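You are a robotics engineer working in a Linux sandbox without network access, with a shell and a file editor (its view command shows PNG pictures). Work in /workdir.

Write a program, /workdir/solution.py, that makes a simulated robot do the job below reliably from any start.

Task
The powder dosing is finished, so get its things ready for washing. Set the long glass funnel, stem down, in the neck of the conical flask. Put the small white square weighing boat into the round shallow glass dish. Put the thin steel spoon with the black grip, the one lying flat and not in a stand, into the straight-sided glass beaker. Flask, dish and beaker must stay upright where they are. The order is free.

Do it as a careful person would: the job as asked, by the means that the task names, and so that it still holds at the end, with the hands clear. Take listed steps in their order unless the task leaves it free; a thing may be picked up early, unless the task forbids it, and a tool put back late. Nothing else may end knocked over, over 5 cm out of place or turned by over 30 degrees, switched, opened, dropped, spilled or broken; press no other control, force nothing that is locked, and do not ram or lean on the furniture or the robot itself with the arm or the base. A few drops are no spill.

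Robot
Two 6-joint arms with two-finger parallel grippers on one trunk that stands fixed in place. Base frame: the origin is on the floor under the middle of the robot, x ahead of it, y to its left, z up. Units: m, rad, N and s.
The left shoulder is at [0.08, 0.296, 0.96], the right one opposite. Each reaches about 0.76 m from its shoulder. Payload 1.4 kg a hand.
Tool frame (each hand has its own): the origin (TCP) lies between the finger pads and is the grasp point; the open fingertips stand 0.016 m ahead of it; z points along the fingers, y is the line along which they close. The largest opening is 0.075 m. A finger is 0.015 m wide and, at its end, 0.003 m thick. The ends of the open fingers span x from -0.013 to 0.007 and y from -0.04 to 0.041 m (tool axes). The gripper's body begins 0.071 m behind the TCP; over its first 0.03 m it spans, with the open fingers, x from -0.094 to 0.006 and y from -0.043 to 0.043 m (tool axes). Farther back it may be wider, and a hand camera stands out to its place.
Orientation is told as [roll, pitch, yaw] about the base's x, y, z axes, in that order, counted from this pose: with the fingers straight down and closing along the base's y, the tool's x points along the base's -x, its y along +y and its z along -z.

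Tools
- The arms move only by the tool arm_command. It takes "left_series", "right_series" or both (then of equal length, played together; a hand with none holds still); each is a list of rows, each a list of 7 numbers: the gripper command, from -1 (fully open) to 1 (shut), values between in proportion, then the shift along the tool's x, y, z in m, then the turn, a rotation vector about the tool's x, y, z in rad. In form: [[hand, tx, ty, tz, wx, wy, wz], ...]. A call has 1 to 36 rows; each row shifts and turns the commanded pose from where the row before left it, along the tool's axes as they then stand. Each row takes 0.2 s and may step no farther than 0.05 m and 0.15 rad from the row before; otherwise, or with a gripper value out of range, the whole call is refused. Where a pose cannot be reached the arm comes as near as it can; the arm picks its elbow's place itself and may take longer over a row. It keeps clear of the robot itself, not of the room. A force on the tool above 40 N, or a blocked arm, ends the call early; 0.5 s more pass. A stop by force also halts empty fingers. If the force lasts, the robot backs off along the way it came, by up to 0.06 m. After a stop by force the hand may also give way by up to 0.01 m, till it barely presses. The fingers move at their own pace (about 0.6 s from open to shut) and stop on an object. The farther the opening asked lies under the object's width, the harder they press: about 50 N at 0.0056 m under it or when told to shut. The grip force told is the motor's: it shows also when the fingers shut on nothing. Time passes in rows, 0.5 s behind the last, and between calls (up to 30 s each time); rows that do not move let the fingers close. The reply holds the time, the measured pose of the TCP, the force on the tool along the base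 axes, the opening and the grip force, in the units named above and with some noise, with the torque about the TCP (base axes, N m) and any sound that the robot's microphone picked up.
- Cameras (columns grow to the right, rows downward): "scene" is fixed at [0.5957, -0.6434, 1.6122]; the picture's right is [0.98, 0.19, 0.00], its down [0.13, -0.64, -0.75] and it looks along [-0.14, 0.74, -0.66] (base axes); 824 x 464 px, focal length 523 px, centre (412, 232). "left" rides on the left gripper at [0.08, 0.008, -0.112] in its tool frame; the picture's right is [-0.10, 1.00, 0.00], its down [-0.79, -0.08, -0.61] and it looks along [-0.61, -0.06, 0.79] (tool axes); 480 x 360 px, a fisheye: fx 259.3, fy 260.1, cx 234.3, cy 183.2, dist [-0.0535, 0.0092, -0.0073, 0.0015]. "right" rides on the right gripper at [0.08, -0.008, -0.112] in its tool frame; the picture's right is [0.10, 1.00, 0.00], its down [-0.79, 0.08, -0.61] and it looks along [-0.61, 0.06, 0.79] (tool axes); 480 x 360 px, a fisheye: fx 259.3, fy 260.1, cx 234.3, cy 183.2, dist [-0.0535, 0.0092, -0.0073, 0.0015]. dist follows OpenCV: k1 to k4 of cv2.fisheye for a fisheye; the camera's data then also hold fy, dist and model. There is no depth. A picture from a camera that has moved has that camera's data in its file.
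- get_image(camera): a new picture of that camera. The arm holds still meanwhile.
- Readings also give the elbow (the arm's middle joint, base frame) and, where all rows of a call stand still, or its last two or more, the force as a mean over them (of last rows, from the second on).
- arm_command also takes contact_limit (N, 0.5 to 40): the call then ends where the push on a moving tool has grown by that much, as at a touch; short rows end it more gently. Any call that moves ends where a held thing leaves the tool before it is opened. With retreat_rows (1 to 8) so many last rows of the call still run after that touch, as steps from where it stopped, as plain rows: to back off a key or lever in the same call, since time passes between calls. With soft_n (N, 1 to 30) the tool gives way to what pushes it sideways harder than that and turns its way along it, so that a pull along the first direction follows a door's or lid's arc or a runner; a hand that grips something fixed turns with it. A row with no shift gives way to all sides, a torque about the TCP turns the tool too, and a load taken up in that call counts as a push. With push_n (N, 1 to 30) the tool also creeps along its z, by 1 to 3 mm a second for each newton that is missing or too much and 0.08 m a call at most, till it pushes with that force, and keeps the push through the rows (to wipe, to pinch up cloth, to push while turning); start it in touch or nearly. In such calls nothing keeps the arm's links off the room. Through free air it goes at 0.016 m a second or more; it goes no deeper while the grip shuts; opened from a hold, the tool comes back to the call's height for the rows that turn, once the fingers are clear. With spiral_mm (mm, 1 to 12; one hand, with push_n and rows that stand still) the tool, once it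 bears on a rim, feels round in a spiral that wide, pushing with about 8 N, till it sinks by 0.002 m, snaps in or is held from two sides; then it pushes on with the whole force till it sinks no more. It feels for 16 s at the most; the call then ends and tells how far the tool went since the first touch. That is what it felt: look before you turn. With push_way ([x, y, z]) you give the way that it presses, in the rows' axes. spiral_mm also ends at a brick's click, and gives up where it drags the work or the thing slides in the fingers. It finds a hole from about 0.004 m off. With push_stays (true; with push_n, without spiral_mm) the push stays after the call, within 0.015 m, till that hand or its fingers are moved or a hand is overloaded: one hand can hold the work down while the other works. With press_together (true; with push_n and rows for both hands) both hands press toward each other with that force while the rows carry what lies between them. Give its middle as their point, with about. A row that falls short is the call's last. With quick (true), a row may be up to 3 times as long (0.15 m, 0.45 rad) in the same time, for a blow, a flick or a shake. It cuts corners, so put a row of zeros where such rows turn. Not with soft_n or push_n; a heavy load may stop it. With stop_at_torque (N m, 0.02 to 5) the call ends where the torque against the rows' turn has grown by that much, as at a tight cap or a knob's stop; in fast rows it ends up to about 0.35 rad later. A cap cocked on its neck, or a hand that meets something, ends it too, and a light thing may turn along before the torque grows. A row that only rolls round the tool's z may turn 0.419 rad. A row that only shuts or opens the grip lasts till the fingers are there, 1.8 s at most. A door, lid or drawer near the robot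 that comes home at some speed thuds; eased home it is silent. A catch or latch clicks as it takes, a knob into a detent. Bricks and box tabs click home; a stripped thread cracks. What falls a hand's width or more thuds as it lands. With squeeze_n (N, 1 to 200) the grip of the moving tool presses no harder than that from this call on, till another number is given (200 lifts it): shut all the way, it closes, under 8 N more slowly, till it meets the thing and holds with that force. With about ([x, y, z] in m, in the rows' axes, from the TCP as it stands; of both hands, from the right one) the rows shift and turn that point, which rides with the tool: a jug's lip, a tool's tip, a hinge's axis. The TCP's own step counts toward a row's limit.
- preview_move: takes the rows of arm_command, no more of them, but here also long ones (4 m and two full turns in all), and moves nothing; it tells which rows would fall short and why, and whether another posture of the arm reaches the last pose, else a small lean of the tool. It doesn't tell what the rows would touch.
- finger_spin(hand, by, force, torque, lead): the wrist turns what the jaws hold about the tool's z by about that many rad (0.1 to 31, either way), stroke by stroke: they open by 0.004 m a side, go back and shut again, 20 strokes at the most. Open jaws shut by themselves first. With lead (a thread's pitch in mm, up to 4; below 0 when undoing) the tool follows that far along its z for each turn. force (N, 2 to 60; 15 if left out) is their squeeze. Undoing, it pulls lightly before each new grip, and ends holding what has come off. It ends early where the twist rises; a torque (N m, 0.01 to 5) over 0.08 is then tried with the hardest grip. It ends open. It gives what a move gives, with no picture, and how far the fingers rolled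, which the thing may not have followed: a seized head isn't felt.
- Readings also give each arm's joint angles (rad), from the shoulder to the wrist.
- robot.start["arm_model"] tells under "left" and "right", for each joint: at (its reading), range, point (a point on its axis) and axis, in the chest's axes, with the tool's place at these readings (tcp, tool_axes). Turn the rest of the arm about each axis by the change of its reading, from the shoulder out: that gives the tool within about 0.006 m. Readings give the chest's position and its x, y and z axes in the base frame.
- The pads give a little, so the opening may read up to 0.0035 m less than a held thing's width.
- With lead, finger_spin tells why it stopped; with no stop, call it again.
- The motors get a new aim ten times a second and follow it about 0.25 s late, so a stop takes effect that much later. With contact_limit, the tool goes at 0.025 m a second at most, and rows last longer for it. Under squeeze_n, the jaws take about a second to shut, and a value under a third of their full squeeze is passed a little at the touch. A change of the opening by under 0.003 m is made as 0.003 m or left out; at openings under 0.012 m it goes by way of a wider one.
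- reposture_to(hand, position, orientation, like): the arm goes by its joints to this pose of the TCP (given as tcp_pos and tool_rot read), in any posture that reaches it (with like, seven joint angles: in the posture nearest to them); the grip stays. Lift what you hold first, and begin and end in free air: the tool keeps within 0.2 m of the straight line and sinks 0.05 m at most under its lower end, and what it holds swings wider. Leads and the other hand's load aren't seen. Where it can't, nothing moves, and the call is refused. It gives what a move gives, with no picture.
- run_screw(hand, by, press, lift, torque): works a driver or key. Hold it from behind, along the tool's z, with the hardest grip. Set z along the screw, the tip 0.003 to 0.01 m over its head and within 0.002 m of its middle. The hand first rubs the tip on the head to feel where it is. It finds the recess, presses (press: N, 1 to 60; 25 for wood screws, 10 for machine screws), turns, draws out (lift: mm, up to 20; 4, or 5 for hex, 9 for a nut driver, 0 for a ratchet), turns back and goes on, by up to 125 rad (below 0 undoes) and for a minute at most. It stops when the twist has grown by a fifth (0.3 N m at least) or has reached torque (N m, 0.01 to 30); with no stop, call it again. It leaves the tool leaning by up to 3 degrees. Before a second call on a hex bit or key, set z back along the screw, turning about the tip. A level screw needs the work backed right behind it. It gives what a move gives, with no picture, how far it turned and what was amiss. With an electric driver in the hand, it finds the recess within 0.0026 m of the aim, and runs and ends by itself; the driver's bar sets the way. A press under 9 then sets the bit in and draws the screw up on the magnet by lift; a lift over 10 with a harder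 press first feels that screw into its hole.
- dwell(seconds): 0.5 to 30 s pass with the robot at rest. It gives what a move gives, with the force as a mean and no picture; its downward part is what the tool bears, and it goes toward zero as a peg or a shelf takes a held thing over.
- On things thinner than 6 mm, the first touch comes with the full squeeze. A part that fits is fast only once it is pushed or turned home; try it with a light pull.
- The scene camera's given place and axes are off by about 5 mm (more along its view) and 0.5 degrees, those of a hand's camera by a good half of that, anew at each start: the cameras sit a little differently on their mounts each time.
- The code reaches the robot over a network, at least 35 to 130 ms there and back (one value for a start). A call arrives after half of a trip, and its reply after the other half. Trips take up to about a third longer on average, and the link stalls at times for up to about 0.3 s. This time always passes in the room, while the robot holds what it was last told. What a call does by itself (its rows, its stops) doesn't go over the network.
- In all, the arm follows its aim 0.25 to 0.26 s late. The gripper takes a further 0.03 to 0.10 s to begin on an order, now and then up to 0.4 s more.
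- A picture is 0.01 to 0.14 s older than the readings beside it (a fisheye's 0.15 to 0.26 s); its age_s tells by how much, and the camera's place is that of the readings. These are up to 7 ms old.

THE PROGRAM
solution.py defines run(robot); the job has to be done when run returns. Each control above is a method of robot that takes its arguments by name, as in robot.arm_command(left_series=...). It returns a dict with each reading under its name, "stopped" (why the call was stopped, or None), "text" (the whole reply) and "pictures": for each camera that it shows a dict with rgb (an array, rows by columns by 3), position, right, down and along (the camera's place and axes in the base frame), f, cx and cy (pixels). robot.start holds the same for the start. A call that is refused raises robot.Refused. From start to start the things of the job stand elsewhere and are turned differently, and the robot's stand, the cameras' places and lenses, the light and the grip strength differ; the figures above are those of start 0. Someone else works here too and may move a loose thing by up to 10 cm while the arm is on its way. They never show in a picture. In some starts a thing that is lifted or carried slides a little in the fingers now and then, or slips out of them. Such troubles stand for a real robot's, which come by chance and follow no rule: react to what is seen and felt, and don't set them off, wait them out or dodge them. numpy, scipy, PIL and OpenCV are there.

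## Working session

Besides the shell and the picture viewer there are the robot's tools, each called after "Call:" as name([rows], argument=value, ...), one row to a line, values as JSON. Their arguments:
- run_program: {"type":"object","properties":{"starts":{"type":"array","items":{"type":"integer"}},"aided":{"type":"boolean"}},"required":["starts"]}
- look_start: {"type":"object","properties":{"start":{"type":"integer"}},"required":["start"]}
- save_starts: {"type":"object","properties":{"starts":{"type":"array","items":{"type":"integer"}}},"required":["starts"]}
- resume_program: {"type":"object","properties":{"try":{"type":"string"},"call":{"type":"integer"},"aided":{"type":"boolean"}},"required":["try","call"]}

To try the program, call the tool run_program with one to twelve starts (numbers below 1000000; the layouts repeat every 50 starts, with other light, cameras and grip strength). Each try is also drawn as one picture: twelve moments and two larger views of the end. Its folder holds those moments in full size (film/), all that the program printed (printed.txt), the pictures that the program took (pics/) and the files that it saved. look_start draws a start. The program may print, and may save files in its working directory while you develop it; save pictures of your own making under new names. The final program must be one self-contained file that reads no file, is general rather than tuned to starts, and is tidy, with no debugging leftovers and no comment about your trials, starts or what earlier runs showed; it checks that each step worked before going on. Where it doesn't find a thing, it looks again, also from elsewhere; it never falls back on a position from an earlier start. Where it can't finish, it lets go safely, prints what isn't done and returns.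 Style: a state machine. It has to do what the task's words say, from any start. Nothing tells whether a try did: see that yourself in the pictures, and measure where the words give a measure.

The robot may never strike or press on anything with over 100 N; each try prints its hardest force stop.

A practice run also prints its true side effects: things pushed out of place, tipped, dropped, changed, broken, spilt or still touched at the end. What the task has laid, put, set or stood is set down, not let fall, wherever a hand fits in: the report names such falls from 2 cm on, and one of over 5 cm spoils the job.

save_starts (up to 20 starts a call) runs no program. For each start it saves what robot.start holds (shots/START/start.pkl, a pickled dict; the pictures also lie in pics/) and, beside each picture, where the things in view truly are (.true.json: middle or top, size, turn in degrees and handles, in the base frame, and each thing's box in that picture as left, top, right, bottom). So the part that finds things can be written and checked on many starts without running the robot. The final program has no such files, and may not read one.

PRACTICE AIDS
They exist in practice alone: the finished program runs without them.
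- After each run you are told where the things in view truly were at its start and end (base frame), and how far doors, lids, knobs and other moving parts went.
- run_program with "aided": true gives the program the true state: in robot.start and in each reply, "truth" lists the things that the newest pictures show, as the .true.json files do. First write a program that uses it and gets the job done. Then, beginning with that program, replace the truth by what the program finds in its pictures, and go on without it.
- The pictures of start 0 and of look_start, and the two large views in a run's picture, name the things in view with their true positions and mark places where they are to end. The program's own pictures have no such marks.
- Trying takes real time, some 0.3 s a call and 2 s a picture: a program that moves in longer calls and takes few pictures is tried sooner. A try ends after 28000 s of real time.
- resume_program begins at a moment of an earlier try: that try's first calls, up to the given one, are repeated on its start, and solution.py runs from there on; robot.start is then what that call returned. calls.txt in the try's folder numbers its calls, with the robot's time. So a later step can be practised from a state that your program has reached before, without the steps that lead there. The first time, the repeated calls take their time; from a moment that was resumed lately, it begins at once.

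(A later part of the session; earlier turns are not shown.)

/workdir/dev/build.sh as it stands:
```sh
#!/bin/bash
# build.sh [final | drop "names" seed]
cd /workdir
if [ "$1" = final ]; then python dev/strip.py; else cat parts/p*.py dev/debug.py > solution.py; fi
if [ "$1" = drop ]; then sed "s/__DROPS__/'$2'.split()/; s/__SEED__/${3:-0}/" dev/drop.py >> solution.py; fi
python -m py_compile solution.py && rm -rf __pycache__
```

```bash
cd /workdir; cat parts/p4_plan.py
```

```text
# ---------------------------------------------------------------------------------- planning

PROFILES = {                                  # shells about each thing's z: radius + 1j * height
    "beaker": np.array([0.036, 0.036 + 0.095j]),
    "flask": np.array([0.042, 0.042 + 0.01j, 0.0165 + 0.107j, 0.0175 + 0.145j]),
    "dish": np.array([0.044, 0.044 + 0.014j]),
    "funnel": np.array([0.004 - 0.142j, 0.004, 0.045 + 0.094j, 0.094j]),
    "spoon": np.array([0.006 - 0.112j, 0.003 - 0.014j, 0.02 - 0.013j, 0.02 + 0.013j, 0.013j]),
    "boat": np.array([0.03, 0.03 + 0.01j, 0.01j])}
LOAD_BALLS = {
    "funnel": np.vstack([beads([0, 0, -0.138, 0.004], [0, 0, 0, 0.005], 11),
                         beads([0, 0, 0.02, 0.013], [0, 0, 0.065, 0.03], 3),
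                         np.c_[ring(0.037, 0.087, 10, LINE)[0], np.full(10, 0.009)]]),
    "spoon": np.vstack([beads([0, 0, -0.106, 0.006], [0, 0, -0.025, 0.004], 7), [[0, 0, 0, 0.016]]]),
    "boat": np.c_[ring(0.024, 0.005, 8, LINE)[0], np.full(8, 0.005)]}
WIDTH = {"boat": 0.045, "spoon": 0.032, "rod": 0.0014, "funnel": 0.0095}    # of the parts that are gripped
WIDE = {"boat": 0.07, "spoon": 0.052, "rod": 0.022, "funnel": 0.036, None: 0.0}     # opening on the way to them
LOOSE = {"boat": 0.054, "spoon": 0.05, "funnel": 0.05}                      # and after letting go
STEM = {"spoon": "rod", "funnel": "funnel"}                                 # the parts that are round
FINGERTIP = np.array([0.006, 0, 0.018])
STEM_GRIP = 0.014                             # below the funnel's cone
LOW_END = {"boat": 0.0, "spoon": SPOON_LENGTH, "funnel": FUNNEL_STEM}
ENOUGH, PLENTY = 0.002, 0.02                  # margins of reach and clearance
NOBODY = np.zeros((0, 4))                     # no balls of another arm to keep clear of


class Trouble(Exception):
    """A step could not be done, or did not work."""


def pick_one(poses, index):
    return poses[0][index], poses[1][index]


def worth_of(margin):
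    """The last millimetres of a margin count most."""
    return margin - 3 * np.maximum(0.008 - margin, 0)


def grid(*ranges):
    return [values.ravel() for values in np.meshgrid(*ranges)]


def grips(name):
    """Ways to take a thing: tool poses in its frame, and what each costs over the best way."""
    if name == "boat":
        side, tilt = grid(np.arange(4) * 90, np.arange(20, 53, 4))
        axes = tool_axes(side * DEG, tilt * DEG)
        return (0.002 * UP - axes @ FINGERTIP, axes), 1e-4 * np.abs(tilt - 30)
    if name == "spoon":
        skew, roll, tilt = grid((-8, 0, 8), (-14, -7, 0, 7, 14), np.arange(3, 37, 3))
        axes = spin(0, skew * DEG) @ spin(2, roll * DEG) @ spin(1, (90 - tilt) * DEG)
        tips = np.stack([SPOON_GRIP[0] - 0.0035 - 0.0004 * np.abs(roll), 0 * tilt, 0.0003 * tilt], -1)
        return (tips - axes @ FINGERTIP, axes), 1e-4 * (np.abs(tilt - 15) + 5 * np.abs(roll) + 4 * np.abs(skew))
    roll, tilt = grid(np.arange(-45, 46, 15), np.arange(5, 31, 5))
    axes = spin(2, roll * DEG) @ spin(1, (90 - tilt) * DEG)
    return (-STEM_GRIP * UP - axes @ [-0.002, 0, 0.003], axes), 1e-4 * (np.abs(tilt - 15) + 0.7 * np.abs(roll))


def stem_grips(name):
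    """Ways to take a fallen spoon by its rod or a funnel by its stem, each from all sides: tool
    poses [way, side] in the thing's frame, and their costs."""
    places, tilts, depth = {"spoon": ((-0.04, -0.052, -0.064), np.arange(-40, 41, 20), 0.01),
                            "funnel": ((-0.017, -0.032, -0.047), (6, 14, 22, 30), 0.004)}[name]
    ways = np.array([way for way in itertools.product(places, tilts, (0, 180)) if way[1] >= 0 or way[2]])
    place, tilt, flip = ways.T[..., None]
    axes = spin(2, np.arange(0, 360, 15) * DEG) @ spin(0, flip * DEG) @ spin(1, (90 - tilt) * DEG)
    return (place[..., None] * UP - axes @ [-0.002, 0, depth], axes), 0.1 * (places[0] - place)


def roll_of(grip):
    """From which side, about the thing's z, the fingers come."""
    return np.arctan2(grip[1][1, 2], grip[1][0, 2])


def squared(part, seat):
    """A thing's pose in the tool frame once the closing fingers have centred and aligned it."""
    across = unit(seat[1][1] * [1, 1, 0]) if part in STEM.values() else np.rint(seat[1][1])
    return seat[0] * [1, 0, 1], turn(np.cross(seat[1] @ across, [0, 1, 0])) @ seat[1]


def above(grasp, height=0.035):
    """A pose from which the hand looks at a thing and goes down to it."""
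    return shifted(grasp, height * UP - 0.025 * grasp[1][..., 2])


def lowering(name, grip, vessel, way, depth):
    """Tool poses that hold a thing over (depth 0) or down in (depth 1) its vessel.

    way holds the fingers' heading, how far the thing's top leans that way, and how much the
    last pose is eased (0 to 1) for an arm that is short of room."""
    heading, lean, ease, depth = np.broadcast_arrays(*np.moveaxis(way, -1, 0), depth)
    if name == "funnel":                                              # it turns about the middle of the neck
        lean = lean * (1 - 0.8 * depth)
        ahead, height = 0 * depth, FLASK_HEIGHT - 0.01 + 0 * depth
        along = (1 - depth) * (FUNNEL_STEM + 0.022) + depth * (STEM_GRIP + 0.023)
    elif name == "spoon":                                             # the grip has to end inside the rim
        ahead, along = -depth * (0.012 + 0.032 * np.sin(lean)), SPOON_LENGTH + 0 * depth
        height = (1 - depth) * (BEAKER_HEIGHT + 0.02) + depth * (0.008 + 0.008 * ease)
    else:
        ahead, along, height = -0.006 * ease, 0 * depth, 0.0075 - 0.02 * np.sin(lean) + 0.03 * (1 - depth)
    facing = spin(2, heading)
    axes = facing @ spin(1, lean) @ spin(2, -roll_of(grip))
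    position = vessel + ahead[..., None] * facing[..., 0] + height[..., None] * UP + along[..., None] * axes[..., 2]
    return compose((position, axes), grip)


def withdrawn(name, pose):
    """Where the hand goes when it has let go."""
    back, up = {"boat": (0.02, 0.045), "spoon": (0.06, 0.02), "funnel": (0.07, 0.015)}[name]
    way = pose[1][..., 2] if name == "boat" else unit(pose[1][..., 2] * [1, 1, 0])
    return shifted(pose, up * UP - back * way)


def nudge(boat, dish, axes):
    """Tool poses from which and to which a fingertip in the boat draws it off the dish's rim, to the nearer side."""
    way = (boat.pose()[0] - dish.pose()[0]) * [1, 1, 0]
    out = np.linalg.norm(way)
    radii, height = ((out - 0.01, -0.016), 0.008) if out < 0.043 else ((out + 0.01, out + 0.06), 0.003)
    return [(dish.pose()[0] + height * UP + radius * unit(way) - axes @ FINGERTIP, axes) for radius in radii]


class Planner:
    """Finds poses and paths that the arms reach and that touch nothing."""

    def __init__(self, world):
        self.world = world

    def other(self, arm):
        return next(other for other in self.world.arms.values() if other is not arm)

    def clearance(self, arm, joints, opening, load=None, work=(), others=None, beyond=0.01):
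        """The least gap at each posture. The fingers and the load may come near the things named in work."""
        balls, tool = arm.balls(joints, opening), arm.frames(joints)[3]
        leeway = 0.014 * bool(work) * (np.linalg.norm(balls[..., :3] - tool[0][..., None, :], axis=-1) < 0.055)
        own = balls.shape[-2]
        if load:
            balls = np.concatenate([balls, placed(compose(tool, load[1]), LOAD_BALLS[load[0]])], -2)
        points = balls[..., :3]
        gaps = points[..., 2] - BENCH + bool(work) * (np.arange(balls.shape[-2]) >= own)
        gaps[..., :own] += leeway
        free_to = np.full(gaps.shape, 0.585)          # the bench is taken to be free only up to the job's things
        for thing in self.world.things.values():
            if not thing.known:
                continue
            profile, (position, axes) = PROFILES[thing.name], thing.bed if thing.holder else thing.pose()
            far = max((position[0] + axes[0, 2] * profile.imag + profile.real * np.hypot(*axes[0, :2]))) + 0.025
            if thing.proven or not thing.fallen:
                free_to = np.maximum(free_to, far - 1.2 * np.maximum(np.abs(points[..., 1] - position[1]) - 0.05, 0))
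            if work[:1] == (thing.name,) or isinstance(thing.holder, Arm):
                continue
            position, axes = thing.pose()
            count = own if thing.name in work else None
            local = (points[..., :count, :] - position) @ axes
            flat = (np.hypot(local[..., 0], local[..., 1]) + 1j * local[..., 2])[..., None] - profile[:-1]
            steps = np.diff(profile)
            apart = np.abs(flat - np.clip((flat / steps).real, 0, 1) * steps).min(-1)
            gaps[..., :count] = np.minimum(gaps[..., :count], apart + (leeway if count else 0))
        gaps = np.minimum(gaps, free_to + beyond - points[..., 0])
        if others is None:
            others = self.other(arm).balls(self.other(arm).joints, OPEN)
        flat = points.reshape(-1, 3)
        for ball in others[(np.abs(others[:, :3] - np.clip(others[:, :3], flat.min(0), flat.max(0))) < 0.1).all(1)]:
            gaps = np.minimum(gaps, np.linalg.norm(points - ball[:3], axis=-1) - ball[3] - 0.015)
        return (gaps - balls[..., 3]).min(-1)

    def margin(self, arm, poses, opening, load=None, work=(), others=None):
        """The lesser of reach and clearance at each tool pose, up to PLENTY."""
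        joints, room = arm.solve(poses)
        room = np.array(np.minimum(room, PLENTY))
        near = room > -0.005
        if near.any():
            room[near] = np.minimum(room[near], self.clearance(arm, joints[near], opening, load, work, others))
        return room

    def placing(self, arm, name, grip, others=None):
        """The best way to put a thing, held so, into its vessel: worth, margin and way."""
        vessel = self.world.things[VESSEL[name]].pose()[0]
        straight = np.arctan2(*(vessel - arm_root(arm.hand))[1::-1])
        leans = np.array({"boat": [0, -5], "spoon": [19, 16, 22], "funnel": [0, -5, -10, -15]}[name])
        swing, lean, ease = grid(np.arange(-60, 61, 10), leans, [0] if name == "funnel" else [0, 0.5, 1])
        ways, work = np.stack([straight + swing * DEG, lean * DEG, ease], -1), (name, VESSEL[name])
        last = lowering(name, grip, vessel, ways, 1)
        margin = np.minimum(*(self.margin(arm, pose, LOOSE[name], None, work, others)
                              for pose in (last, withdrawn(name, last))))
        cost = 4e-5 * np.abs(swing) + 4e-4 * np.abs(lean - leans[0]) + 0.005 * ease
        best = np.argsort(cost - worth_of(margin))[:20]
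        poses = lowering(name, grip, vessel, ways[best, None], np.array([0, 0.4, 0.8, 1]))
        margin = np.minimum(margin[best], self.margin(arm, poses, WIDTH[name], (name, inverse(grip)), work, others).min(1))
        worth = worth_of(margin) - cost[best]
        return worth.max(), margin[worth.argmax()], ways[best[worth.argmax()]]

    def grasping(self, arm, name, part, grasps, others=None):
        """The margin of grasps on the way down and while the fingers close."""
        stages = [(above(grasps), WIDE[part])] + [(grasps, opening) for opening in np.linspace(WIDE[part], WIDTH[part], 3)]
        return np.min([self.margin(arm, poses, opening, None, (name,), others) for poses, opening in stages], 0)

    def taking(self, name, pose):
        """The best hand and grip for taking a thing and putting it into its vessel: margin, arm, grip, way."""
        ways, costs = grips(name)
        grasps, best = compose(pose, ways), (-np.inf, -np.inf, None, None, None)
        for arm in self.world.arms.values():
            margins = self.grasping(arm, name, name, grasps, NOBODY)
            worths = worth_of(margins) - 0.002 * np.abs(arm.solve(grasps)[0][:, 5])
            for k in np.argsort(costs - worths):
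                if worths[k] - costs[k] > best[0] and margins[k] > -0.005:
                    grip = inverse(squared(name, inverse(pick_one(ways, k))))
                    worth, margin, way = self.placing(arm, name, grip, NOBODY)
                    worth = min(worths[k], worth) + 0.1 * (worths[k] + worth - 2 * PLENTY) - costs[k]
                    if worth > best[0]:
                        best = worth, min(margins[k], margin), arm, pick_one(ways, k), way
        return best[1:]

    def laying(self, arm, name, part, grip, others=None, floor=-np.inf):
        """The best place to lay a thing, held so, for a new grip: worth (if over floor), margin and tool pose."""
        here = self.world.things[name].pose()[0]
        x, y, yaw = grid((0.41, 0.45, 0.49), np.clip(here[1], -0.3, 0.3) + np.arange(-0.16, 0.17, 0.04),
                         np.arange(-120, 121, 15) * DEG)
        places = resting(POSTURES[name][0], x + LOW_END[name] * np.maximum(np.cos(yaw), 0), y, yaw)
        poses = compose(shifted(places, (0.004 if part == "rod" else 0.002) * UP),
                        compose((np.zeros(3), spin(2, -roll_of(grip))), grip))
        margin = np.minimum(*(self.margin(arm, each, WIDE[part], (name, inverse(grip)), (name,), others)
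                              for each in (poses, above(poses))))
        worths = worth_of(margin) - 0.008 * np.abs(yaw) - 0.02 * np.linalg.norm(places[0] - here, axis=1)
        best = floor, -np.inf, None
        for k in np.argsort(-worths)[:5]:
            if worths[k] > best[0]:
                worth = worths[k] + np.clip(self.taking(name, pick_one(places, k))[0] - 0.012, -0.02, 0)
                if worth > best[0]:
                    best = worth, margin[k], pick_one(poses, k)
        return best

    def relaying(self, thing):
        """The best hand and grip for taking a fallen spoon or funnel only to lay it anew: margin, arm, grip."""
        name, part = thing.name, STEM[thing.name]
        ways, costs = stem_grips(name)
        grasps, best = compose(thing.pose(), ways), (-np.inf, -np.inf, None, None)
        for arm in self.world.arms.values():
            lowest = (placed(grasps, hand_balls(arm.hand, WIDE[part])) @ [0, 0, 1, -1]).min(-1)
            margins = np.where(lowest > BENCH - 0.001, self.grasping(arm, name, part, grasps, NOBODY), -1)
            worths = worth_of(margins) - costs - 0.008 * np.abs(grasps[1][..., 2, 1])
            for way in np.argsort(-worths.max(1)):
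                k = way, worths[way].argmax()
                if margins[k] > -ENOUGH and worths[k] + PLENTY > best[0]:
                    worth, margin, pose = self.laying(arm, name, part, pick_one(ways, k), NOBODY, best[0] - worths[k])
                    if pose is not None:
                        best = worths[k] + worth, min(margins[k], margin), arm, pick_one(ways, k)
        return best[1:]

    def nudging(self, boat, dish):
        """The best hand and pose for drawing the boat off the dish's rim: margin, arm, grip."""
        yaw, tilt = grid(np.arange(-60, 61, 10), np.arange(20, 51, 5))
        start, end = nudge(boat, dish, tool_axes(yaw * DEG, tilt * DEG))
        ways = []
        for arm in self.world.arms.values():
            margins = np.min([self.margin(arm, poses, 0.0, None, ("boat", "dish"), NOBODY)
                              for poses in (above(start), start, end)], 0)
            k = np.argmax(margins - 1e-4 * np.abs(tilt - 30) - 0.002 * np.abs(arm.solve(start)[0][:, 5]))
            ways.append((margins[k], arm, compose(inverse(boat.pose()), pick_one(start, k))))
        return max(ways, key=lambda way: way[0])

    def lookout(self, arm, point, along, others, used, farthest):
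        """A pose from which this arm's camera sees a point from near by, if possible along a given
        line and away from the used places; or None."""
        straight = np.arctan2(*(point - arm_root(arm.hand))[1::-1])
        swing, tilt, distance = grid(np.arange(-45, 46, 15), np.arange(35, 66, 10), (0.2, 0.25, 0.3, 0.36, 0.43, 0.5, 0.58))
        axes = tool_axes(straight + swing * DEG, tilt * DEG)
        eye = point - distance[:, None] * (axes @ [-0.35, 0, 0.94])
        poses = eye - axes @ arm.mount[0], axes
        sight = point + np.linspace(0.3, 1, 12)[:, None, None] * (eye - point)
        free = (np.linalg.norm(sight[..., None, :] - others[:, :3], axis=-1) - others[:, 3]).min((0, 2))
        margin = self.margin(arm, poses, OPEN, others=others + [0, 0, 0, 0.02])
        worth = margin + 0.5 * np.minimum(free, 0.04) - 0.1 * distance + 0.015 * np.abs(unit(point - eye) @ along)
        worth -= sum(0.02 * (np.linalg.norm(poses[0] - place, axis=1) < 0.08) for place in used)
        worth = np.where((margin > 0.012) & (distance <= farthest), worth, -1)
        return pick_one(poses, worth.argmax()) if worth.max() > -1 else None

    def route(self, arm, goal):
        """A smooth path of joint angles to the goal that keeps its distance from everything."""
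        share = np.linspace(0, 1, 31)[:, None]
        line = arm.joints + share * (goal - arm.joints)
        bulges = np.hstack([6.75 * share * (1 - share) ** 2, 6.75 * share ** 2 * (1 - share)])
        load, opening = self.world.load_of(arm), arm.opening
        plenty, beyond = (0.024, 0.024) if load and load[0] == "boat" else (0.035, 0.01)
        ends = self.clearance(arm, line[[0, -1]], opening, load)
        wanted, least = (np.minimum(ends + slope * np.hstack([share, 1 - share]), most).min(1)
                         for slope, most in ((0.15, plenty), (0.1, 0.009)))
        lift = joints_for(arm.hand, shifted(links(arm.hand, line[[0, -1]])[3], 0.005 * UP))[0] - line[[0, -1]]
        bends, clear = np.arange(16)[:, None, None] * np.clip(lift, -0.04, 0.04), 0
        low = np.minimum(JOINT_LOW + [0.03, 0.03, 0.4, 0.03, 0.03, 0.03], line)      # the elbow stays well bent
        for sigma in (0.04, 0.1, 0.2, 0.15, 0.1, 0.06, 0.06, 0.3, 0.2, 0.15, 0.1, 0.06, 0.04, 0):
            paths = np.clip(line + bulges @ bends, low, np.maximum(JOINT_HIGH - 0.03, line))
            lack = np.maximum(wanted[1::2] - self.clearance(arm, paths[:, 1::2], opening, load, beyond=beyond), 0)
            height = links(arm.hand, paths)[3][0][..., 2].mean(1) * bool(load)          # a load is carried low
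            k = (lack.max(1) + lack.mean(1) + 0.004 * np.square(bends).sum((1, 2)) + 0.2 * height).argmin()
            path, clear = paths[k], clear + (lack[k].max() < 0.008)
            if clear == 2 or not bends[k].any() and clear:
                break
            scatter = sigma * self.world.rng.normal(size=(32, 2, 6)) * [0.6, 1, 1, 1, 0.5, 0.5]
            bends = np.vstack([bends[k] * np.linspace(0.4, 1, 4)[:, None, None], bends[k] + scatter])
        if (self.clearance(arm, path, opening, load, beyond=beyond) < least - 0.003).any():
            raise Trouble(f"no free path for the {arm.hand} arm")
        return path
```

```bash
cd /workdir; sed -n 1,260p parts/p5_task.py
```

```text
# ------------------------------------------------------------------------------------ moving

class Driver:
    """Moves the arms to true poses and takes the pictures."""

    LAG = np.array([0.17, 0.55, 0.4, 0.4, 0.25, 0.25]) * DEG      # how far friction keeps each joint behind its aim

    def __init__(self, robot, world, planner):
        self.robot, self.world, self.planner = robot, world, planner

    def look(self, *cameras):
        return self.world.study({camera: self.robot.get_image(camera=camera)["pictures"][camera] for camera in cameras})

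    def send(self, arm, steps, **options):
        rows = [[float(arm.grip), *map(float, step)] for step in steps]
        reply = self.robot.arm_command(**{arm.hand + "_series": rows}, **options)
        for each in self.world.arms.values():
            each.read(reply)
        for thing in self.world.things.values():
            if thing.holder is arm:
                thing.loosen(SLIP[thing.name] * min(len(rows) / 60, 0.5))
        if reply["stopped"]:
            arm.lead = np.zeros(6)
            raise Trouble(f"the {arm.hand} arm stopped: {reply['stopped']}")

    def play(self, arm, path, pace=1.0, rest=2):
        """Runs along a path of joint angles, easing in and out and leading by the joints' lag."""
        def steps_along(joints):
            poses = links(arm.hand, np.array(joints))[3]
            shift, axes = compose(inverse(pick_one(poses, slice(-1))), pick_one(poses, slice(1, None)))
            return np.hstack([shift, turn_of(axes)])

        effort = np.linalg.norm(steps_along(path).reshape(-1, 2, 3), axis=-1) / [0.028, 0.085]
        progress = np.r_[0, np.cumsum(effort.max(1) + 1e-9)]
        share = np.linspace(0, 1, int(1.3 * progress[-1] / pace) + 2)
        times = (share - 0.6 * np.sin(2 * np.pi * share) / (2 * np.pi)) * progress[-1]
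        path = np.stack([np.interp(times, progress, angles) for angles in path.T], -1)
        aims = [path[0] + arm.lead]
        for joints, move in zip(path[1:], np.diff(path, axis=0)):
            arm.lead = np.clip(arm.lead + 1.5 * move, -self.LAG, self.LAG)
            aims.append(joints + arm.lead)
        steps = steps_along(aims + aims[-1:] * rest)
        for part in np.array_split(steps, (len(steps) - 1) // 36 + 1):
            self.send(arm, part)

    def follow(self, arm, path, pace=1.0, rest=2):
        """Plays a path and tells whether the hand got on; if it is held up, it stops pushing."""
        self.play(arm, path, pace, rest)
        start, here, goal = links(arm.hand, np.array([path[0], arm.joints, path[-1]]))[3][0]
        short, come = np.linalg.norm([goal - here, here - start], axis=1)
        held_up = short > 0.03 or short > 0.007 and come < 0.2 * short
        PRINT("   short", round(1000 * short), round(1000 * come), "HELD" * int(held_up))
        if held_up:
            self.play(arm, np.linspace(path[-1], arm.joints, 5), pace)
        if held_up and short > 0.016:
            raise Trouble(f"the {arm.hand} arm is held up")
        return not held_up

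    def join(self, arm, path):
        """The path, eased so that it begins where the arm is."""
        return path + np.linspace(1, 0, len(path))[:, None] * (arm.joints - path[0])

    def travel(self, arm, pose, pace=1.0):
        """Goes to a pose by any free path."""
        joints, room = arm.solve(pose)
        if room < -0.003:
            raise Trouble(f"the {arm.hand} arm does not reach")
        path = self.planner.route(arm, joints)
        halt = max(np.flatnonzero(path[:, 2] > 0.8), default=0)
        if halt > 3 and joints[2] < 0.7:              # an elbow that overshoots its straight position stays locked
            self.follow(arm, path[:halt + 1], pace)
            path = self.join(arm, path[halt:])
        self.follow(arm, path, pace)

    def glide(self, arm, pose, pace=0.4):
        """Goes straight to a pose near by; tells whether the hand got on."""
        poses = twisted(arm.pose(), np.linspace(0, 1, 9)[:, None] * twist_between(arm.pose(), pose))
        return self.follow(arm, self.join(arm, np.clip(arm.solve(poses)[0], JOINT_LOW, JOINT_HIGH)), pace, 3)

    def miss(self, arm, pose, point):
        """How far a point that rides with the tool is from where this pose would put it."""
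        return apply(arm.pose()[1] - pose[1], point) + arm.pose()[0] - pose[0]

    def settle(self, arm, pose, point=np.zeros(3), within=0.0015):
        """Glides to a pose, and again while a point that rides with the tool is not there and nothing is in the way."""
        for _ in range(3):
            askew = np.linalg.norm(twist_between(arm.pose(), pose)[3:])
            there = np.linalg.norm(self.miss(arm, pose, point) / within) <= 1 and askew <= 1.5 * DEG
            if there or not self.glide(arm, pose):
                return

    def open_to(self, arm, opening):
        arm.grip = 1 - 2 * opening / OPEN
        self.send(arm, np.zeros((2, 6)))

    def shut(self, arm, force):
        arm.grip = 1.0
        self.send(arm, np.zeros((8, 6)), squeeze_n=force)

    def park(self, arm):
        """Takes an empty hand out of the way and opens it."""
        pose = np.array([0.3, 0.3 * SIDE[arm.hand], 1.12]), tool_axes(0.0, 35 * DEG)
        if np.linalg.norm(arm.pose()[0] - pose[0]) > 0.04:
            self.travel(arm, pose)
        if arm.grip > -1:
            self.open_to(arm, OPEN)


# ----------------------------------------------------------------------------- state machine

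SQUEEZE = {"boat": 3, "spoon": 25, "funnel": 25}
INSIDE = {"boat": (0.0155, 0.013), "spoon": (0.04, 0.035), "funnel": (0.05, 0.018)}      # radius and height of lower ends
VIEWPOINTS = ((0.40, 0.30, 1.09, 0, 25), (0.46, 0.15, 1.11, -20, 30), (0.46, 0.05, 1.11, -30, 38),
              (0.36, 0.38, 1.08, 15, 20), (0.34, 0.12, 1.07, -25, 15))        # x, y, z, yaw, tilt of the left hand
GRASPS, SETBACKS, CARRIES = 10, 14, 5                         # the most for each thing; for each grasp


class State(enum.Enum):
    RAISE = "lift the hands over the bench"
    SURVEY = "find all things"
    CHOOSE = "pick the next thing, the hand and the grip"
    PREPARE = "set the other hand to watch the vessel"
    APPROACH = "bring the hand over the thing"
    GRASP = "take hold of the thing"
    LIFT = "lift the thing"
    CARRY = "bring the thing over its vessel"
    ALIGN = "line the thing up with the vessel's mouth"
    LOWER = "lower the thing in"
    RELEASE = "let go and draw back"
    CHECK = "see that the thing is in"
    NUDGE = "draw the boat off the dish's rim"
    LAY_DOWN = "lay the thing on the bench for a new grip"
    RECOVER = "get clear after a step that failed"
    FINISH = "check the whole job"
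    DONE = "nothing more to do"


class Task:
    """Each state has a method of the same name that returns the next state or raises Trouble."""

    def __init__(self, robot):
        self.robot, self.world = robot, World(robot)
        self.planner = Planner(self.world)
        self.driver = Driver(robot, self.world, self.planner)
        self.done, self.failures = set(), []
        self.grasps, self.setbacks, self.carries = collections.Counter(), collections.Counter(), 0
        self.thing = self.vessel = self.arm = self.helper = None      # the work in hand
        self.part = self.grip = self.way = None                       # its plan; with no way, it is only laid anew
        self.posted, self.posts = False, []                           # whether the helper watches, and from where it did

    def run(self):
        state = State.RAISE
        while state is not State.DONE:
            try:
                STEP_NOTE(self, state)
                state = getattr(self, "do_" + state.name.lower())()
            except (Trouble, self.robot.Refused, np.linalg.LinAlgError) as trouble:
                print(f"Could not {state.value}: {trouble}")
                PRINT("TROUBLE", trouble)
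                self.failures.append(state)
                self.setbacks[self.thing] += 1
                state = State.RECOVER if self.setbacks[self.thing] < SETBACKS + 6 else State.DONE
        for name, vessel in VESSEL.items():
            print(f"The {name} is in the {vessel}." if name in self.done else
                  f"NOT DONE: the {name} has not been seen in the {vessel}.")

    # What the states share.

    def watch(self, thing, *cameras):
        """Looks till the thing shows at rest, or has twice not shown."""
        unseen = 0
        for _ in range(10):
            before = thing.pose()
            self.driver.look(*cameras)
            unseen += not thing.seen()
            if unseen == 2 or thing.seen() and not differs(before, thing.pose(), 0.005, 4 * DEG):
                return

    def cameras(self):
        """The cameras that face the vessel, the best first."""
        return [self.helper.hand] * self.posted + ["scene", self.arm.hand]

    def holding(self):
        return self.arm.grip == 1 and self.arm.opening > 0.6 * WIDTH[self.part]

    def check_hold(self):
        if not self.holding():
            raise Trouble(f"the {self.thing.name} has left the fingers")

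    def grasp_pose(self):
        return compose(self.thing.pose(), self.grip)

    def lowered(self, depth):
        grip = inverse(self.thing.seat()) if self.thing.holder is self.arm else self.grip
        return lowering(self.thing.name, grip, self.vessel.pose()[0], self.way, depth)

    def low_end(self):
        """The held thing's lower end, in the tool frame."""
        return compose(self.thing.seat(), (-LOW_END[self.thing.name] * UP, np.eye(3)))[0]

    def is_in(self, thing):
        """Whether the newest pictures show a thing standing with its lower end down in its vessel."""
        vessel = self.world.things[VESSEL[thing.name]]
        if not (thing.seen() and vessel.known):
            return False
        end = compose(thing.pose(), (-LOW_END[thing.name] * UP, np.eye(3)))[0] - vessel.pose()[0]
        radius, height = INSIDE[thing.name]
        return thing.pose()[1][2, 2] > 0.65 and end[2] < height and np.hypot(*end[:2]) < radius

    def post_helper(self, farthest, *poses):
        """Brings the free hand to where it sees the vessel's mouth from the side, clear of the
        working hand's way through these poses and into the vessel."""
        arm, last = self.arm, self.lowered(1)
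        stops = [arm.solve(pose)[0] for pose in (*poses, self.lowered(0), last, withdrawn(self.thing.name, last))]
        postures = np.vstack([arm.joints] + [np.linspace(a, b, 3) for a, b in itertools.pairwise(stops)])
        mouth = self.vessel.pose()[0] + (PROFILES[self.vessel.name][-1].imag + 0.02) * UP
        swept = np.vstack(arm.balls(postures, OPEN))
        pose = self.planner.lookout(self.helper, mouth, last[1][:, 1], swept, self.posts, farthest)
        if pose is not None:
            self.posts.append(pose[0])
            self.driver.travel(self.helper, pose)
            self.posted = True

    def park_helper(self):
        self.posted = False
        self.driver.park(self.helper)

    def park_both(self):
        self.posted = False
        stuck = self.failures.count(State.RECOVER) % 2 == 1           # then the other arm may be in the way
        for arm in sorted(self.world.arms.values(), key=lambda arm: (arm is self.arm) != stuck):
            self.driver.park(arm)

    # The states.

    def do_raise(self):
        pictures = self.robot.start["pictures"]
        self.world.study({"scene": pictures["scene"]})
        for arm in self.world.arms.values():
            self.world.calibrate_mount(arm, pictures[arm.hand])
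            position = arm.pose()[0]
            if position[2] < 1.0:
                self.driver.glide(arm, shifted(arm.pose(), (1.0 - position[2]) * UP), 1.0)
            high = [(np.array([0.3, 0.3 * SIDE[arm.hand], z]), tool_axes(0.0, tilt * DEG))
                    for z, tilt in ((1.05, 15), (1.12, 35))]
            self.driver.follow(arm, np.vstack([np.linspace(a, b, 8) for a, b in itertools.pairwise(
                [arm.joints] + [arm.solve(pose)[0] for pose in high])]))
        return State.SURVEY

    def do_survey(self):
        things = self.world.things.values()
        self.driver.look("scene", *SIDE)
        for (x, y, z, yaw, tilt), arm in itertools.product(VIEWPOINTS, self.world.arms.values()):
            if not any(thing.sought for thing in things):
                break
            side = SIDE[arm.hand]
            pose = np.array([x, y * side, z]), tool_axes(yaw * side * DEG, tilt * DEG)
            self.driver.park(self.planner.other(arm))
            if self.planner.margin(arm, pose, OPEN) > 0.01:
                self.driver.travel(arm, pose)
```

```bash
cd /workdir; sed -n 261,520p parts/p5_task.py
```

```text
                self.driver.look(arm.hand, "scene")
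        for thing in things:
            thing.sought = not thing.known
        return State.CHOOSE

    def do_choose(self):
        self.done.update(name for name in VESSEL if self.is_in(self.world.things[name]))
        self.park_both()
        for name in VESSEL:
            thing, vessel = self.world.things[name], self.world.things[VESSEL[name]]
            located = thing.known and vessel.known and (thing.holder is None or thing.seen())
            if name in self.done or not located or self.grasps[thing] >= GRASPS or self.setbacks[thing] >= SETBACKS:
                continue
            (margin, arm, self.grip, self.way), self.part = self.planner.taking(name, thing.pose()), name
            PRINT(name, margin, arm and arm.hand)
            if margin < ENOUGH and thing.fallen and name in STEM:
                other = self.planner.relaying(thing)
                PRINT("relay", other[0], other[2] and other[2][0], other[2] and compose(thing.pose(), other[2])[1][:, 2])
                if other[0] > margin + ENOUGH:
                    (margin, arm, self.grip), self.part, self.way = other, STEM[name], None
            if name == "boat" and not differs(thing.pose(), vessel.pose(), 0.06 if margin > ENOUGH else 0.09, np.pi):
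                (margin, arm, self.grip), self.part, self.way = self.planner.nudging(thing, vessel), None, None
            if margin > -ENOUGH:
                self.grasps[thing] += 1
                self.thing, self.vessel, self.arm, self.helper = thing, vessel, arm, self.planner.other(arm)
                return State.APPROACH if self.way is None else State.PREPARE
        return State.FINISH

    def do_prepare(self):
        self.carries, self.posts = 0, []
        scene, = self.driver.look("scene")
        self.thing.backdrop = scene.gray, scene.usable
        if self.thing.name != "boat":
            self.post_helper(0.45, above(self.grasp_pose(), 0.09), self.grasp_pose())
            self.driver.look(self.helper.hand)
        return State.APPROACH

    def do_approach(self):
        arm, thing = self.arm, self.thing
        wide, planned = WIDE[self.part], self.grasp_pose()
        thing.witnesses.discard(arm.hand)
        for height in (0.09, 0.035):
            pose = above(self.grasp_pose(), height)
            if height > 0.05 and self.planner.margin(arm, pose, wide) < 0.01:
                continue
            if height < 0.05 or self.planner.margin(arm, pose, OPEN) < 0.015:
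                self.driver.open_to(arm, wide)
            self.driver.travel(arm, pose)
            self.watch(thing, "scene", arm.hand)
            if not thing.seen():
                thing.lose()
                raise Trouble(f"the {thing.name} is not there")
            if differs(planned, self.grasp_pose(), 0.025, 10 * DEG):
                return State.CHOOSE
        if arm.hand not in thing.witnesses and self.setbacks[thing] < 4:
            thing.sought, thing.witnesses = True, set()
            raise Trouble(f"the {thing.name} does not show under the hand")
        return State.GRASP if self.part else State.NUDGE

    def do_grasp(self):
        arm, thing = self.arm, self.thing
        if self.planner.grasping(arm, thing.name, self.part, self.grasp_pose()) < -2 * ENOUGH:
            return State.CHOOSE
        for share in (0.5, 0.1):
            planned = self.grasp_pose()
            self.driver.glide(arm, twisted(planned, share * twist_between(planned, above(planned))))
            self.watch(thing, arm.hand)
            if not thing.seen():
                self.driver.look("scene", arm.hand)
            if thing.missed() or differs(planned, self.grasp_pose(), 0.01, 8 * DEG):
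                raise Trouble(f"the {thing.name} is not between the fingers")
        self.driver.settle(arm, self.grasp_pose(), FINGERTIP)
        self.driver.shut(arm, SQUEEZE[thing.name])
        if not self.holding() or arm.opening > WIDTH[self.part] + 0.003:
            raise Trouble(f"the fingers did not close on the {thing.name} as planned")
        thing.attach(arm, squared(self.part, compose(inverse(arm.pose()), thing.pose())),
                     spread([0.002, 0.0008, 0.002], np.array([1.5, 2, 1.5]) * DEG))
        return State.LIFT

    def do_lift(self):
        self.driver.glide(self.arm, above(self.arm.pose(), 0.02))
        self.check_hold()
        return State.CARRY

    def do_carry(self):
        arm, name, grip = self.arm, self.thing.name, inverse(self.thing.seat())
        self.carries += 1
        if self.way is None or self.carries > CARRIES or self.setbacks[self.thing] >= SETBACKS:
            return State.LAY_DOWN
        worth, margin, self.way = self.planner.placing(arm, name, grip)
        if self.posted and self.planner.placing(arm, name, grip, NOBODY)[0] > worth + ENOUGH:
            self.park_helper()
            _, margin, self.way = self.planner.placing(arm, name, grip)
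        PRINT(margin, self.way)
        if margin < -ENOUGH:
            return State.LAY_DOWN
        pose = shifted(self.lowered(0), 0.025 * UP)
        if name == "boat" or arm.solve(pose)[1] < 0.003:
            pose = shifted(self.lowered(0), 0.01 * UP)
        self.driver.travel(arm, pose, 0.8)
        return State.ALIGN

    def do_align(self):
        arm, thing, vessel = self.arm, self.thing, self.vessel
        planned = self.lowered(0)
        if not self.posted and (thing.name != "boat" or self.carries > 1):
            self.post_helper(0.6)
        for _ in range(5):
            self.check_hold()
            self.watch(vessel, *self.cameras())
            for each in [vessel] + [thing] * (thing.name != "boat"):
                if each.missed() or not each.seen() and self.carries < 3:       # out of all sight, it goes by the grip
                    raise Trouble(f"the {each.name} does not show")
            if arm.solve(self.lowered(0))[1] < 0.005:
                self.way = self.planner.placing(arm, thing.name, inverse(thing.seat()))[2]
            aim = self.lowered(0)
            if differs(planned, aim, 0.03, 8 * DEG):
                return State.CARRY
            off = self.driver.miss(arm, aim, self.low_end())
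            if np.hypot(*off[:2]) < 0.004 and abs(off[2]) < 0.015 and not differs(aim, arm.pose(), 0.02, 3 * DEG):
                return State.LOWER
            self.driver.settle(arm, aim, self.low_end(), np.array([0.002, 0.002, 0.006]))
        raise Trouble(f"the {thing.name} does not come to rest over the {vessel.name}")

    def do_lower(self):
        arm, name = self.arm, self.thing.name
        for depth in {"boat": (0.75,), "spoon": (0.4, 0.85), "funnel": (0.2, 0.55, 0.9)}[name]:
            self.driver.glide(arm, self.lowered(depth))
            self.check_hold()
            planned = self.vessel.pose()
            self.driver.look(self.helper.hand if self.posted else arm.hand)
            if differs(planned, self.vessel.pose(), 0.008, np.pi):
                raise Trouble(f"the {self.vessel.name} has moved")
        self.driver.settle(arm, self.lowered(1), self.low_end(), np.array([0.002, 0.002, 0.003]))
        return State.RELEASE

    def do_release(self):
        arm, thing, name = self.arm, self.thing, self.thing.name
        seat = compose(inverse(self.vessel.pose()), compose(self.lowered(1), thing.seat()))
        if name == "funnel":
            thing.attach(self.vessel, ((FUNNEL_STEM + 0.004) * UP, np.eye(3)),
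                         spread([0.006, 0.006, 0.003], [4 * DEG, 4 * DEG, 0]))
        elif name == "spoon":
            thing.attach(self.vessel, shifted(seat, -0.004 * UP), spread([0.005, 0.005, 0.003], 12 * DEG), -0.05)
        else:
            thing.attach(self.vessel, (np.r_[seat[0][:2], 0.004], spin(2, yaw_of(seat))),
                         spread([0.005, 0.005, 0.001], [0, 0, 6 * DEG]))
        for opening in (0.013, 0.017, 0.021, 0.025, 0.029) if name == "funnel" else ():
            self.driver.open_to(arm, opening)              # the cone sinks between the fingers step by step
        self.driver.open_to(arm, LOOSE[name])
        self.driver.glide(arm, withdrawn(name, arm.pose()))
        return State.CHECK

    def do_check(self):
        thing = self.thing
        self.driver.look(*self.cameras())
        if not self.is_in(thing):
            self.park_both()
            thing.loosen(2 * thing.doubt)
            self.driver.look("scene", *SIDE)
        PRINT(thing.sightings, thing.seat()[0])
        if not self.is_in(thing):
            thing.sought = thing.fallen = True
            if thing.name == "boat":
                thing.lose()
            raise Trouble(f"the {thing.name} does not show in the {self.vessel.name}")
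        return State.CHOOSE

    def do_nudge(self):
        arm = self.arm
        start, end = nudge(self.thing, self.vessel, self.grasp_pose()[1])
        self.driver.settle(arm, start, FINGERTIP)
        self.driver.glide(arm, end, 0.15)
        self.thing.lose()
        self.driver.glide(arm, above(arm.pose(), 0.06))
        self.driver.open_to(arm, OPEN)
        return State.SURVEY

    def do_lay_down(self):
        arm, thing = self.arm, self.thing
        self.park_helper()
        self.driver.look("scene", self.helper.hand)
        for swing in np.array([0, 20, -20, 40, -40, 60, -60]) * DEG:      # the bench turns a drooping thing back
            grip = compose(inverse(thing.seat()), (np.zeros(3), spin(1, swing)))
            _, margin, pose = self.planner.laying(arm, thing.name, self.part, grip)
            PRINT(swing, margin, pose[0], pose[1][:, 2])
            if margin > -ENOUGH - 0.002 * self.failures.count(State.LAY_DOWN):
                break
        else:
            raise Trouble(f"no free place for the {thing.name}")
        self.driver.travel(arm, above(pose, 0.035 + 0.12 * abs(np.sin(swing))), 0.8)
        self.driver.settle(arm, pose, FINGERTIP, 0.003)
        self.driver.open_to(arm, WIDE[self.part])
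        thing.lose()
        thing.fallen = True
        self.driver.glide(arm, above(arm.pose(), 0.06))
        return State.SURVEY

    def do_recover(self):
        arm, thing, failed = self.arm, self.thing, self.failures[-1]
        if failed in (State.RECOVER, State.LAY_DOWN):                 # what seems to be in the way may be elsewhere
            self.driver.look("scene", *SIDE)
        if self.failures[-3:] == [State.RECOVER] * 3:
            low = min(self.world.arms.values(), key=lambda each: each.pose()[0][2])
            self.driver.glide(low, above(low.pose(), 0.03))
        if arm is not None and thing.holder is arm:
            self.driver.shut(arm, SQUEEZE[thing.name])
            if self.holding():
                if failed is State.LOWER:
                    self.driver.glide(arm, shifted(arm.pose(), (self.lowered(0)[0][2] - arm.pose()[0][2]) * UP))
                self.park_helper()
                return State.CARRY
            if failed in (State.ALIGN, State.LOWER):
                return State.RELEASE
            thing.lose()
        if failed in (State.GRASP, State.LIFT, State.CARRY, State.NUDGE, State.LAY_DOWN):
            thing.fallen = True
            self.driver.open_to(arm, WIDE[self.part])
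            if arm.pose()[0][2] < BENCH + 0.08:
                self.driver.glide(arm, above(arm.pose()))
        self.park_both()
        return State.SURVEY

    def do_finish(self):
        self.park_both()
        self.driver.look("scene", *SIDE)
        placed_things = [self.world.things[name] for name in sorted(self.done)]
        for thing in placed_things:
            thing.sought = thing.missed()
        if any(thing.sought for thing in placed_things):
            self.driver.look("scene", *SIDE)
        for thing in placed_things:
            if thing.seen() and not self.is_in(thing):
                self.done.remove(thing.name)
                raise Trouble(f"the {thing.name} is no longer in the {VESSEL[thing.name]}")
        self.done.update(name for name in VESSEL if self.is_in(self.world.things[name]))
        return State.DONE


def run(robot):
    Task(robot).run()


def PRINT(*a): pass
def STEP_NOTE(*a): pass
```

```bash
cd /workdir; dev/build.sh; wc -l solution.py; cat dev/debug.py; cat dev/lg.sh; cat dev/sm.py; cat dev/strip.py
```

```text
1767 solution.py

# ================= development only =================
import pickle,time
np.set_printoptions(precision=4,suppress=True,linewidth=200)
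_TN={'glass funnel':'funnel','conical flask':'flask','white weighing boat':'boat','petri dish':'dish','powder spoon':'spoon','lab beaker':'beaker'}
_D=dict(log=[],replies=[],notes=[],n=0,truth={},ims=[],state='',last={})
def PRINT(*a):
    if a[0]=='   short' and _D['log']: _D['log'][-1]+=' '.join(map(str,a))[2:];return
    if _D['log']: open('log.txt','a').write(_D['log'][-1]+'\n')
    _D['log'].append(' '.join(str(np.round(x,4)) if isinstance(x,float) else str(x).replace('\n','') for x in a))
def NOTE(v,t,m,s):
    if t is not _D['W'].trial: _D['notes'].append((v.name,t.name[:3],f'{m:.2f}'.replace('0.','.')+('' if s>.9 else 'gain' if s<-4.5 else 'RECAL' if s<-3.5 else 'TAKEN' if s<-2.5 else '?' if s<-1.5 else 'F' if s<0 else f'({s:.1f})'.replace('0.','.'))))
_wi=World.__init__
def _w(s,r): _D['W']=s;_wi(s,r)
World.__init__=_w
def STEP_NOTE(task,state): _D['state']=state.name;PRINT('==',state.name,'call',len(_D['replies']))
def _true_pose(name,t):
    c=np.array(t['centre'])
    if name in('funnel','spoon'):
        R=spin(2,np.radians(t['yaw']+180))@spin(1,np.radians(t['tilt']));return c+R[:,2]*(FUNNEL_STEM-.118 if name=='funnel' else SPOON_LENGTH-.062),R
    return c-UP*t['size'][2]/2,spin(2,np.radians(t['yaw']))
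def SHOW(W,views,pairs):
    for view in views: _show(W,view,pairs)
    _D['notes'].clear();_D['truth']={}
def _show(W,view,pairs):
    for v,t in pairs:
        if v.name==view.name and isinstance(t.holder,Arm) and t.name!='boat': view=v
    x=W.belief.mean;im=cv2.cvtColor((255*(view.gray/255)**.8).astype('u1'),cv2.COLOR_GRAY2BGR)
    im[...,0]=np.where(view.usable>0,im[...,0],np.minimum(im[...,0].astype(int)+50,255));im=cv2.resize(im,None,fx=2,fy=2,interpolation=cv2.INTER_CUBIC)
    for t in W.things.values():
        if not t.known: continue
        px,an,la,w,_=view.trace(t.shape,compose(inverse(view.pose_at(x)),t.pose()))
        for p,ww in zip(px,w):
            if ww>0 and abs(p).max()<3000: cv2.circle(im,(int((p[0]+.5)*8-2),int((p[1]+.5)*8-2)),6,(0,0,255) if t.sightings.get(view.name,-1)>=0 else (0,200,200),-1,cv2.LINE_AA,2)
    cv2.putText(im,f"{_D['n']} {_D['state']} {view.name}",(8,30),0,1,(0,160,0),2)
    cv2.imwrite(f"v{_D['n']:03d}.jpg",im,[1,80])
    e=[];T=_D['truth'];_D['last'].update(T);L=_D['last']
    for n,t in W.things.items():
        if n in VESSEL and n in T and t.known and isinstance(t.holder,Arm) and VESSEL[n] in L:
            tp=_true_pose(n,T[n]);tv=_true_pose(VESSEL[n],L[VESSEL[n]])[0];p=t.pose();v=W.things[VESSEL[n]].pose()[0]
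            z=p[1][:,2];tl=np.radians(T[n]['tilt']);z=unit(z*[1,1,0])*np.sin(tl)+UP*np.cos(tl)
            true=np.array(T[n]['centre'])-z*{'funnel':.118,'spoon':.062,'boat':.005}[n]-tv;bel=p[0]-LOW_END[n]*p[1][:,2]-v
            e.append(f"{n[:3]} tip{(true*1000).round(0)} err{((bel-true)*1000).round(0)} tilt {np.degrees(np.arccos(min(1,p[1][2,2]))):.0f}/{T[n]['tilt']}")
    N={}
    for c,n,m in _D['notes']:
        if c==view.name and m not in N.setdefault(n,[]): N[n].append(m)
    PRINT(f"v{_D['n']}",view.name,*(n+' '+','.join(m) for n,m in N.items()),'|',*e);_D['n']+=1
class _Spy:
    def __init__(s,r): s.r,s.start,s.Refused=r,r.start,r.Refused
    def get_image(s,**k):
        x=s.r.get_image(**k);_D['truth'].update({_TN.get(t['name']):t for t in x.get('truth',[])})
        _D['replies'].append(('get_image',k,{a:({c:{f:(cv2.imencode('.png',v)[1] if f=='rgb' else v) for f,v in p.items()} for c,p in b.items()} if a=='pictures' else b) for a,b in x.items()}));return x
    def reposture_to(s,**k):
        x=s.r.reposture_to(**k);_D['replies'].append(('arm_command',{k['hand']+'_series':[]},x));PRINT('REPOSTURE',x[k['hand']+'_joint angles']);return x
    def arm_command(s,**k):
        x=s.r.arm_command(**k);_D['replies'].append(('arm_command',k,x));h='left' if 'left_series' in k else 'right';rows=np.array(k[h+'_series'])
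        extra=[l for l in x['text'].split('\n') if not l.startswith(('t:','left_','right_','chest','left joints','right joints'))]
        PRINT('  ',h[0],len(rows),'d%.1f'%(1000*np.linalg.norm(rows[:,1:4].sum(0))),'t',x['t'],'o',x[h+'_opening'],x[h+'_finger_force'],'z',x[h+'_tcp_pos'][2],*extra);return x
_settle,_glide=Driver.settle,Driver.glide
def _s(self,arm,pose,point=np.zeros(3),*a,**k):
    _settle(self,arm,pose,point,*a,**k);PRINT('   settled',(1000*self.miss(arm,pose,point)).round(1))
def _g(self,arm,pose,*a,**k):
    r=_glide(self,arm,pose,*a,**k);_D['log'][-1]+=' miss '+str((twist_between(pose,arm.pose())*spread(1000,1/DEG)).round(1));return r
Driver.settle,Driver.glide=_s,_g
_run=run
def run(robot):
    t0=time.process_time()
    try: _run(_Spy(robot))
    finally:
        import resource;PRINT('cpu',round(time.process_time()-t0),'MB',resource.getrusage(0).ru_maxrss//1024)
        open('log.txt','w').write('\n'.join(_D['log'])+'\n');pickle.dump((dict(robot.start),_D['replies']),open('log.pkl','wb'))
#!/bin/bash
# lg.sh RUN from to [all]: compact log
f=$(ls -d /workdir/runs/$1 | tail -1)/log.txt
if [ "$4" = all ]; then sed -n "$2,$3p" $f | sed -E 's/ F \[[^]]*\]//; s/ +/ /g' | cut -c1-${W:-150}; else grep -n '' $f | sed -n "$2,$3p" | grep -vE '^[0-9]+:   [lr] ' | sed -E 's/ +/ /g' | cut -c1-${W:-150}; fi
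"""summary of runs: python sm.py PREFIX"""
import sys,glob,re,numpy as np
for d in sorted(glob.glob(f'/workdir/runs/{sys.argv[1]}*'),key=lambda d:int(d.split('start')[1])):
    L=open(d+'/log.txt').read().split('\n');out=[];st=''
    for l in L:
        if l.startswith('=='): st=l.split()[1]; 
        m=re.search(r'(spo|fun|boa) tip\[(.*?)\] err\[(.*?)\] tilt (\S+)',l)
        if m and st=='ALIGN': last=m
        if l.startswith('== LOWER'):
            try: out.append(f"{last[1]} tip{[int(float(x)) for x in last[2].split()]} err{[int(float(x)) for x in last[3].split()]} {last[4]}".replace(', ',','))
            except Exception: pass
    print(d.split('/')[-1][4:],' | '.join(out),'| T',sum(l.startswith('TROUBLE') for l in L),'C',sum(l.startswith('== CARRY') for l in L))
import re,glob
s=''.join(open(f).read() for f in sorted(glob.glob('/workdir/parts/p*.py')))
s=re.sub(r'(?m)^\s*(def )?(PRINT|NOTE|SHOW|STEP_NOTE)\(.*\n',lambda m:'\n'*m.group(0)[:len(m.group(0))-len(m.group(0).lstrip())].count('\n'),s)
s=re.sub(r'(?m)^ *SHOWN = pairs\n','',s)
s=re.sub(r'\n+(# -{20,})',r'\n\n\n\1',s)
open('/workdir/solution.py','w').write(s.rstrip()+'\n')
```

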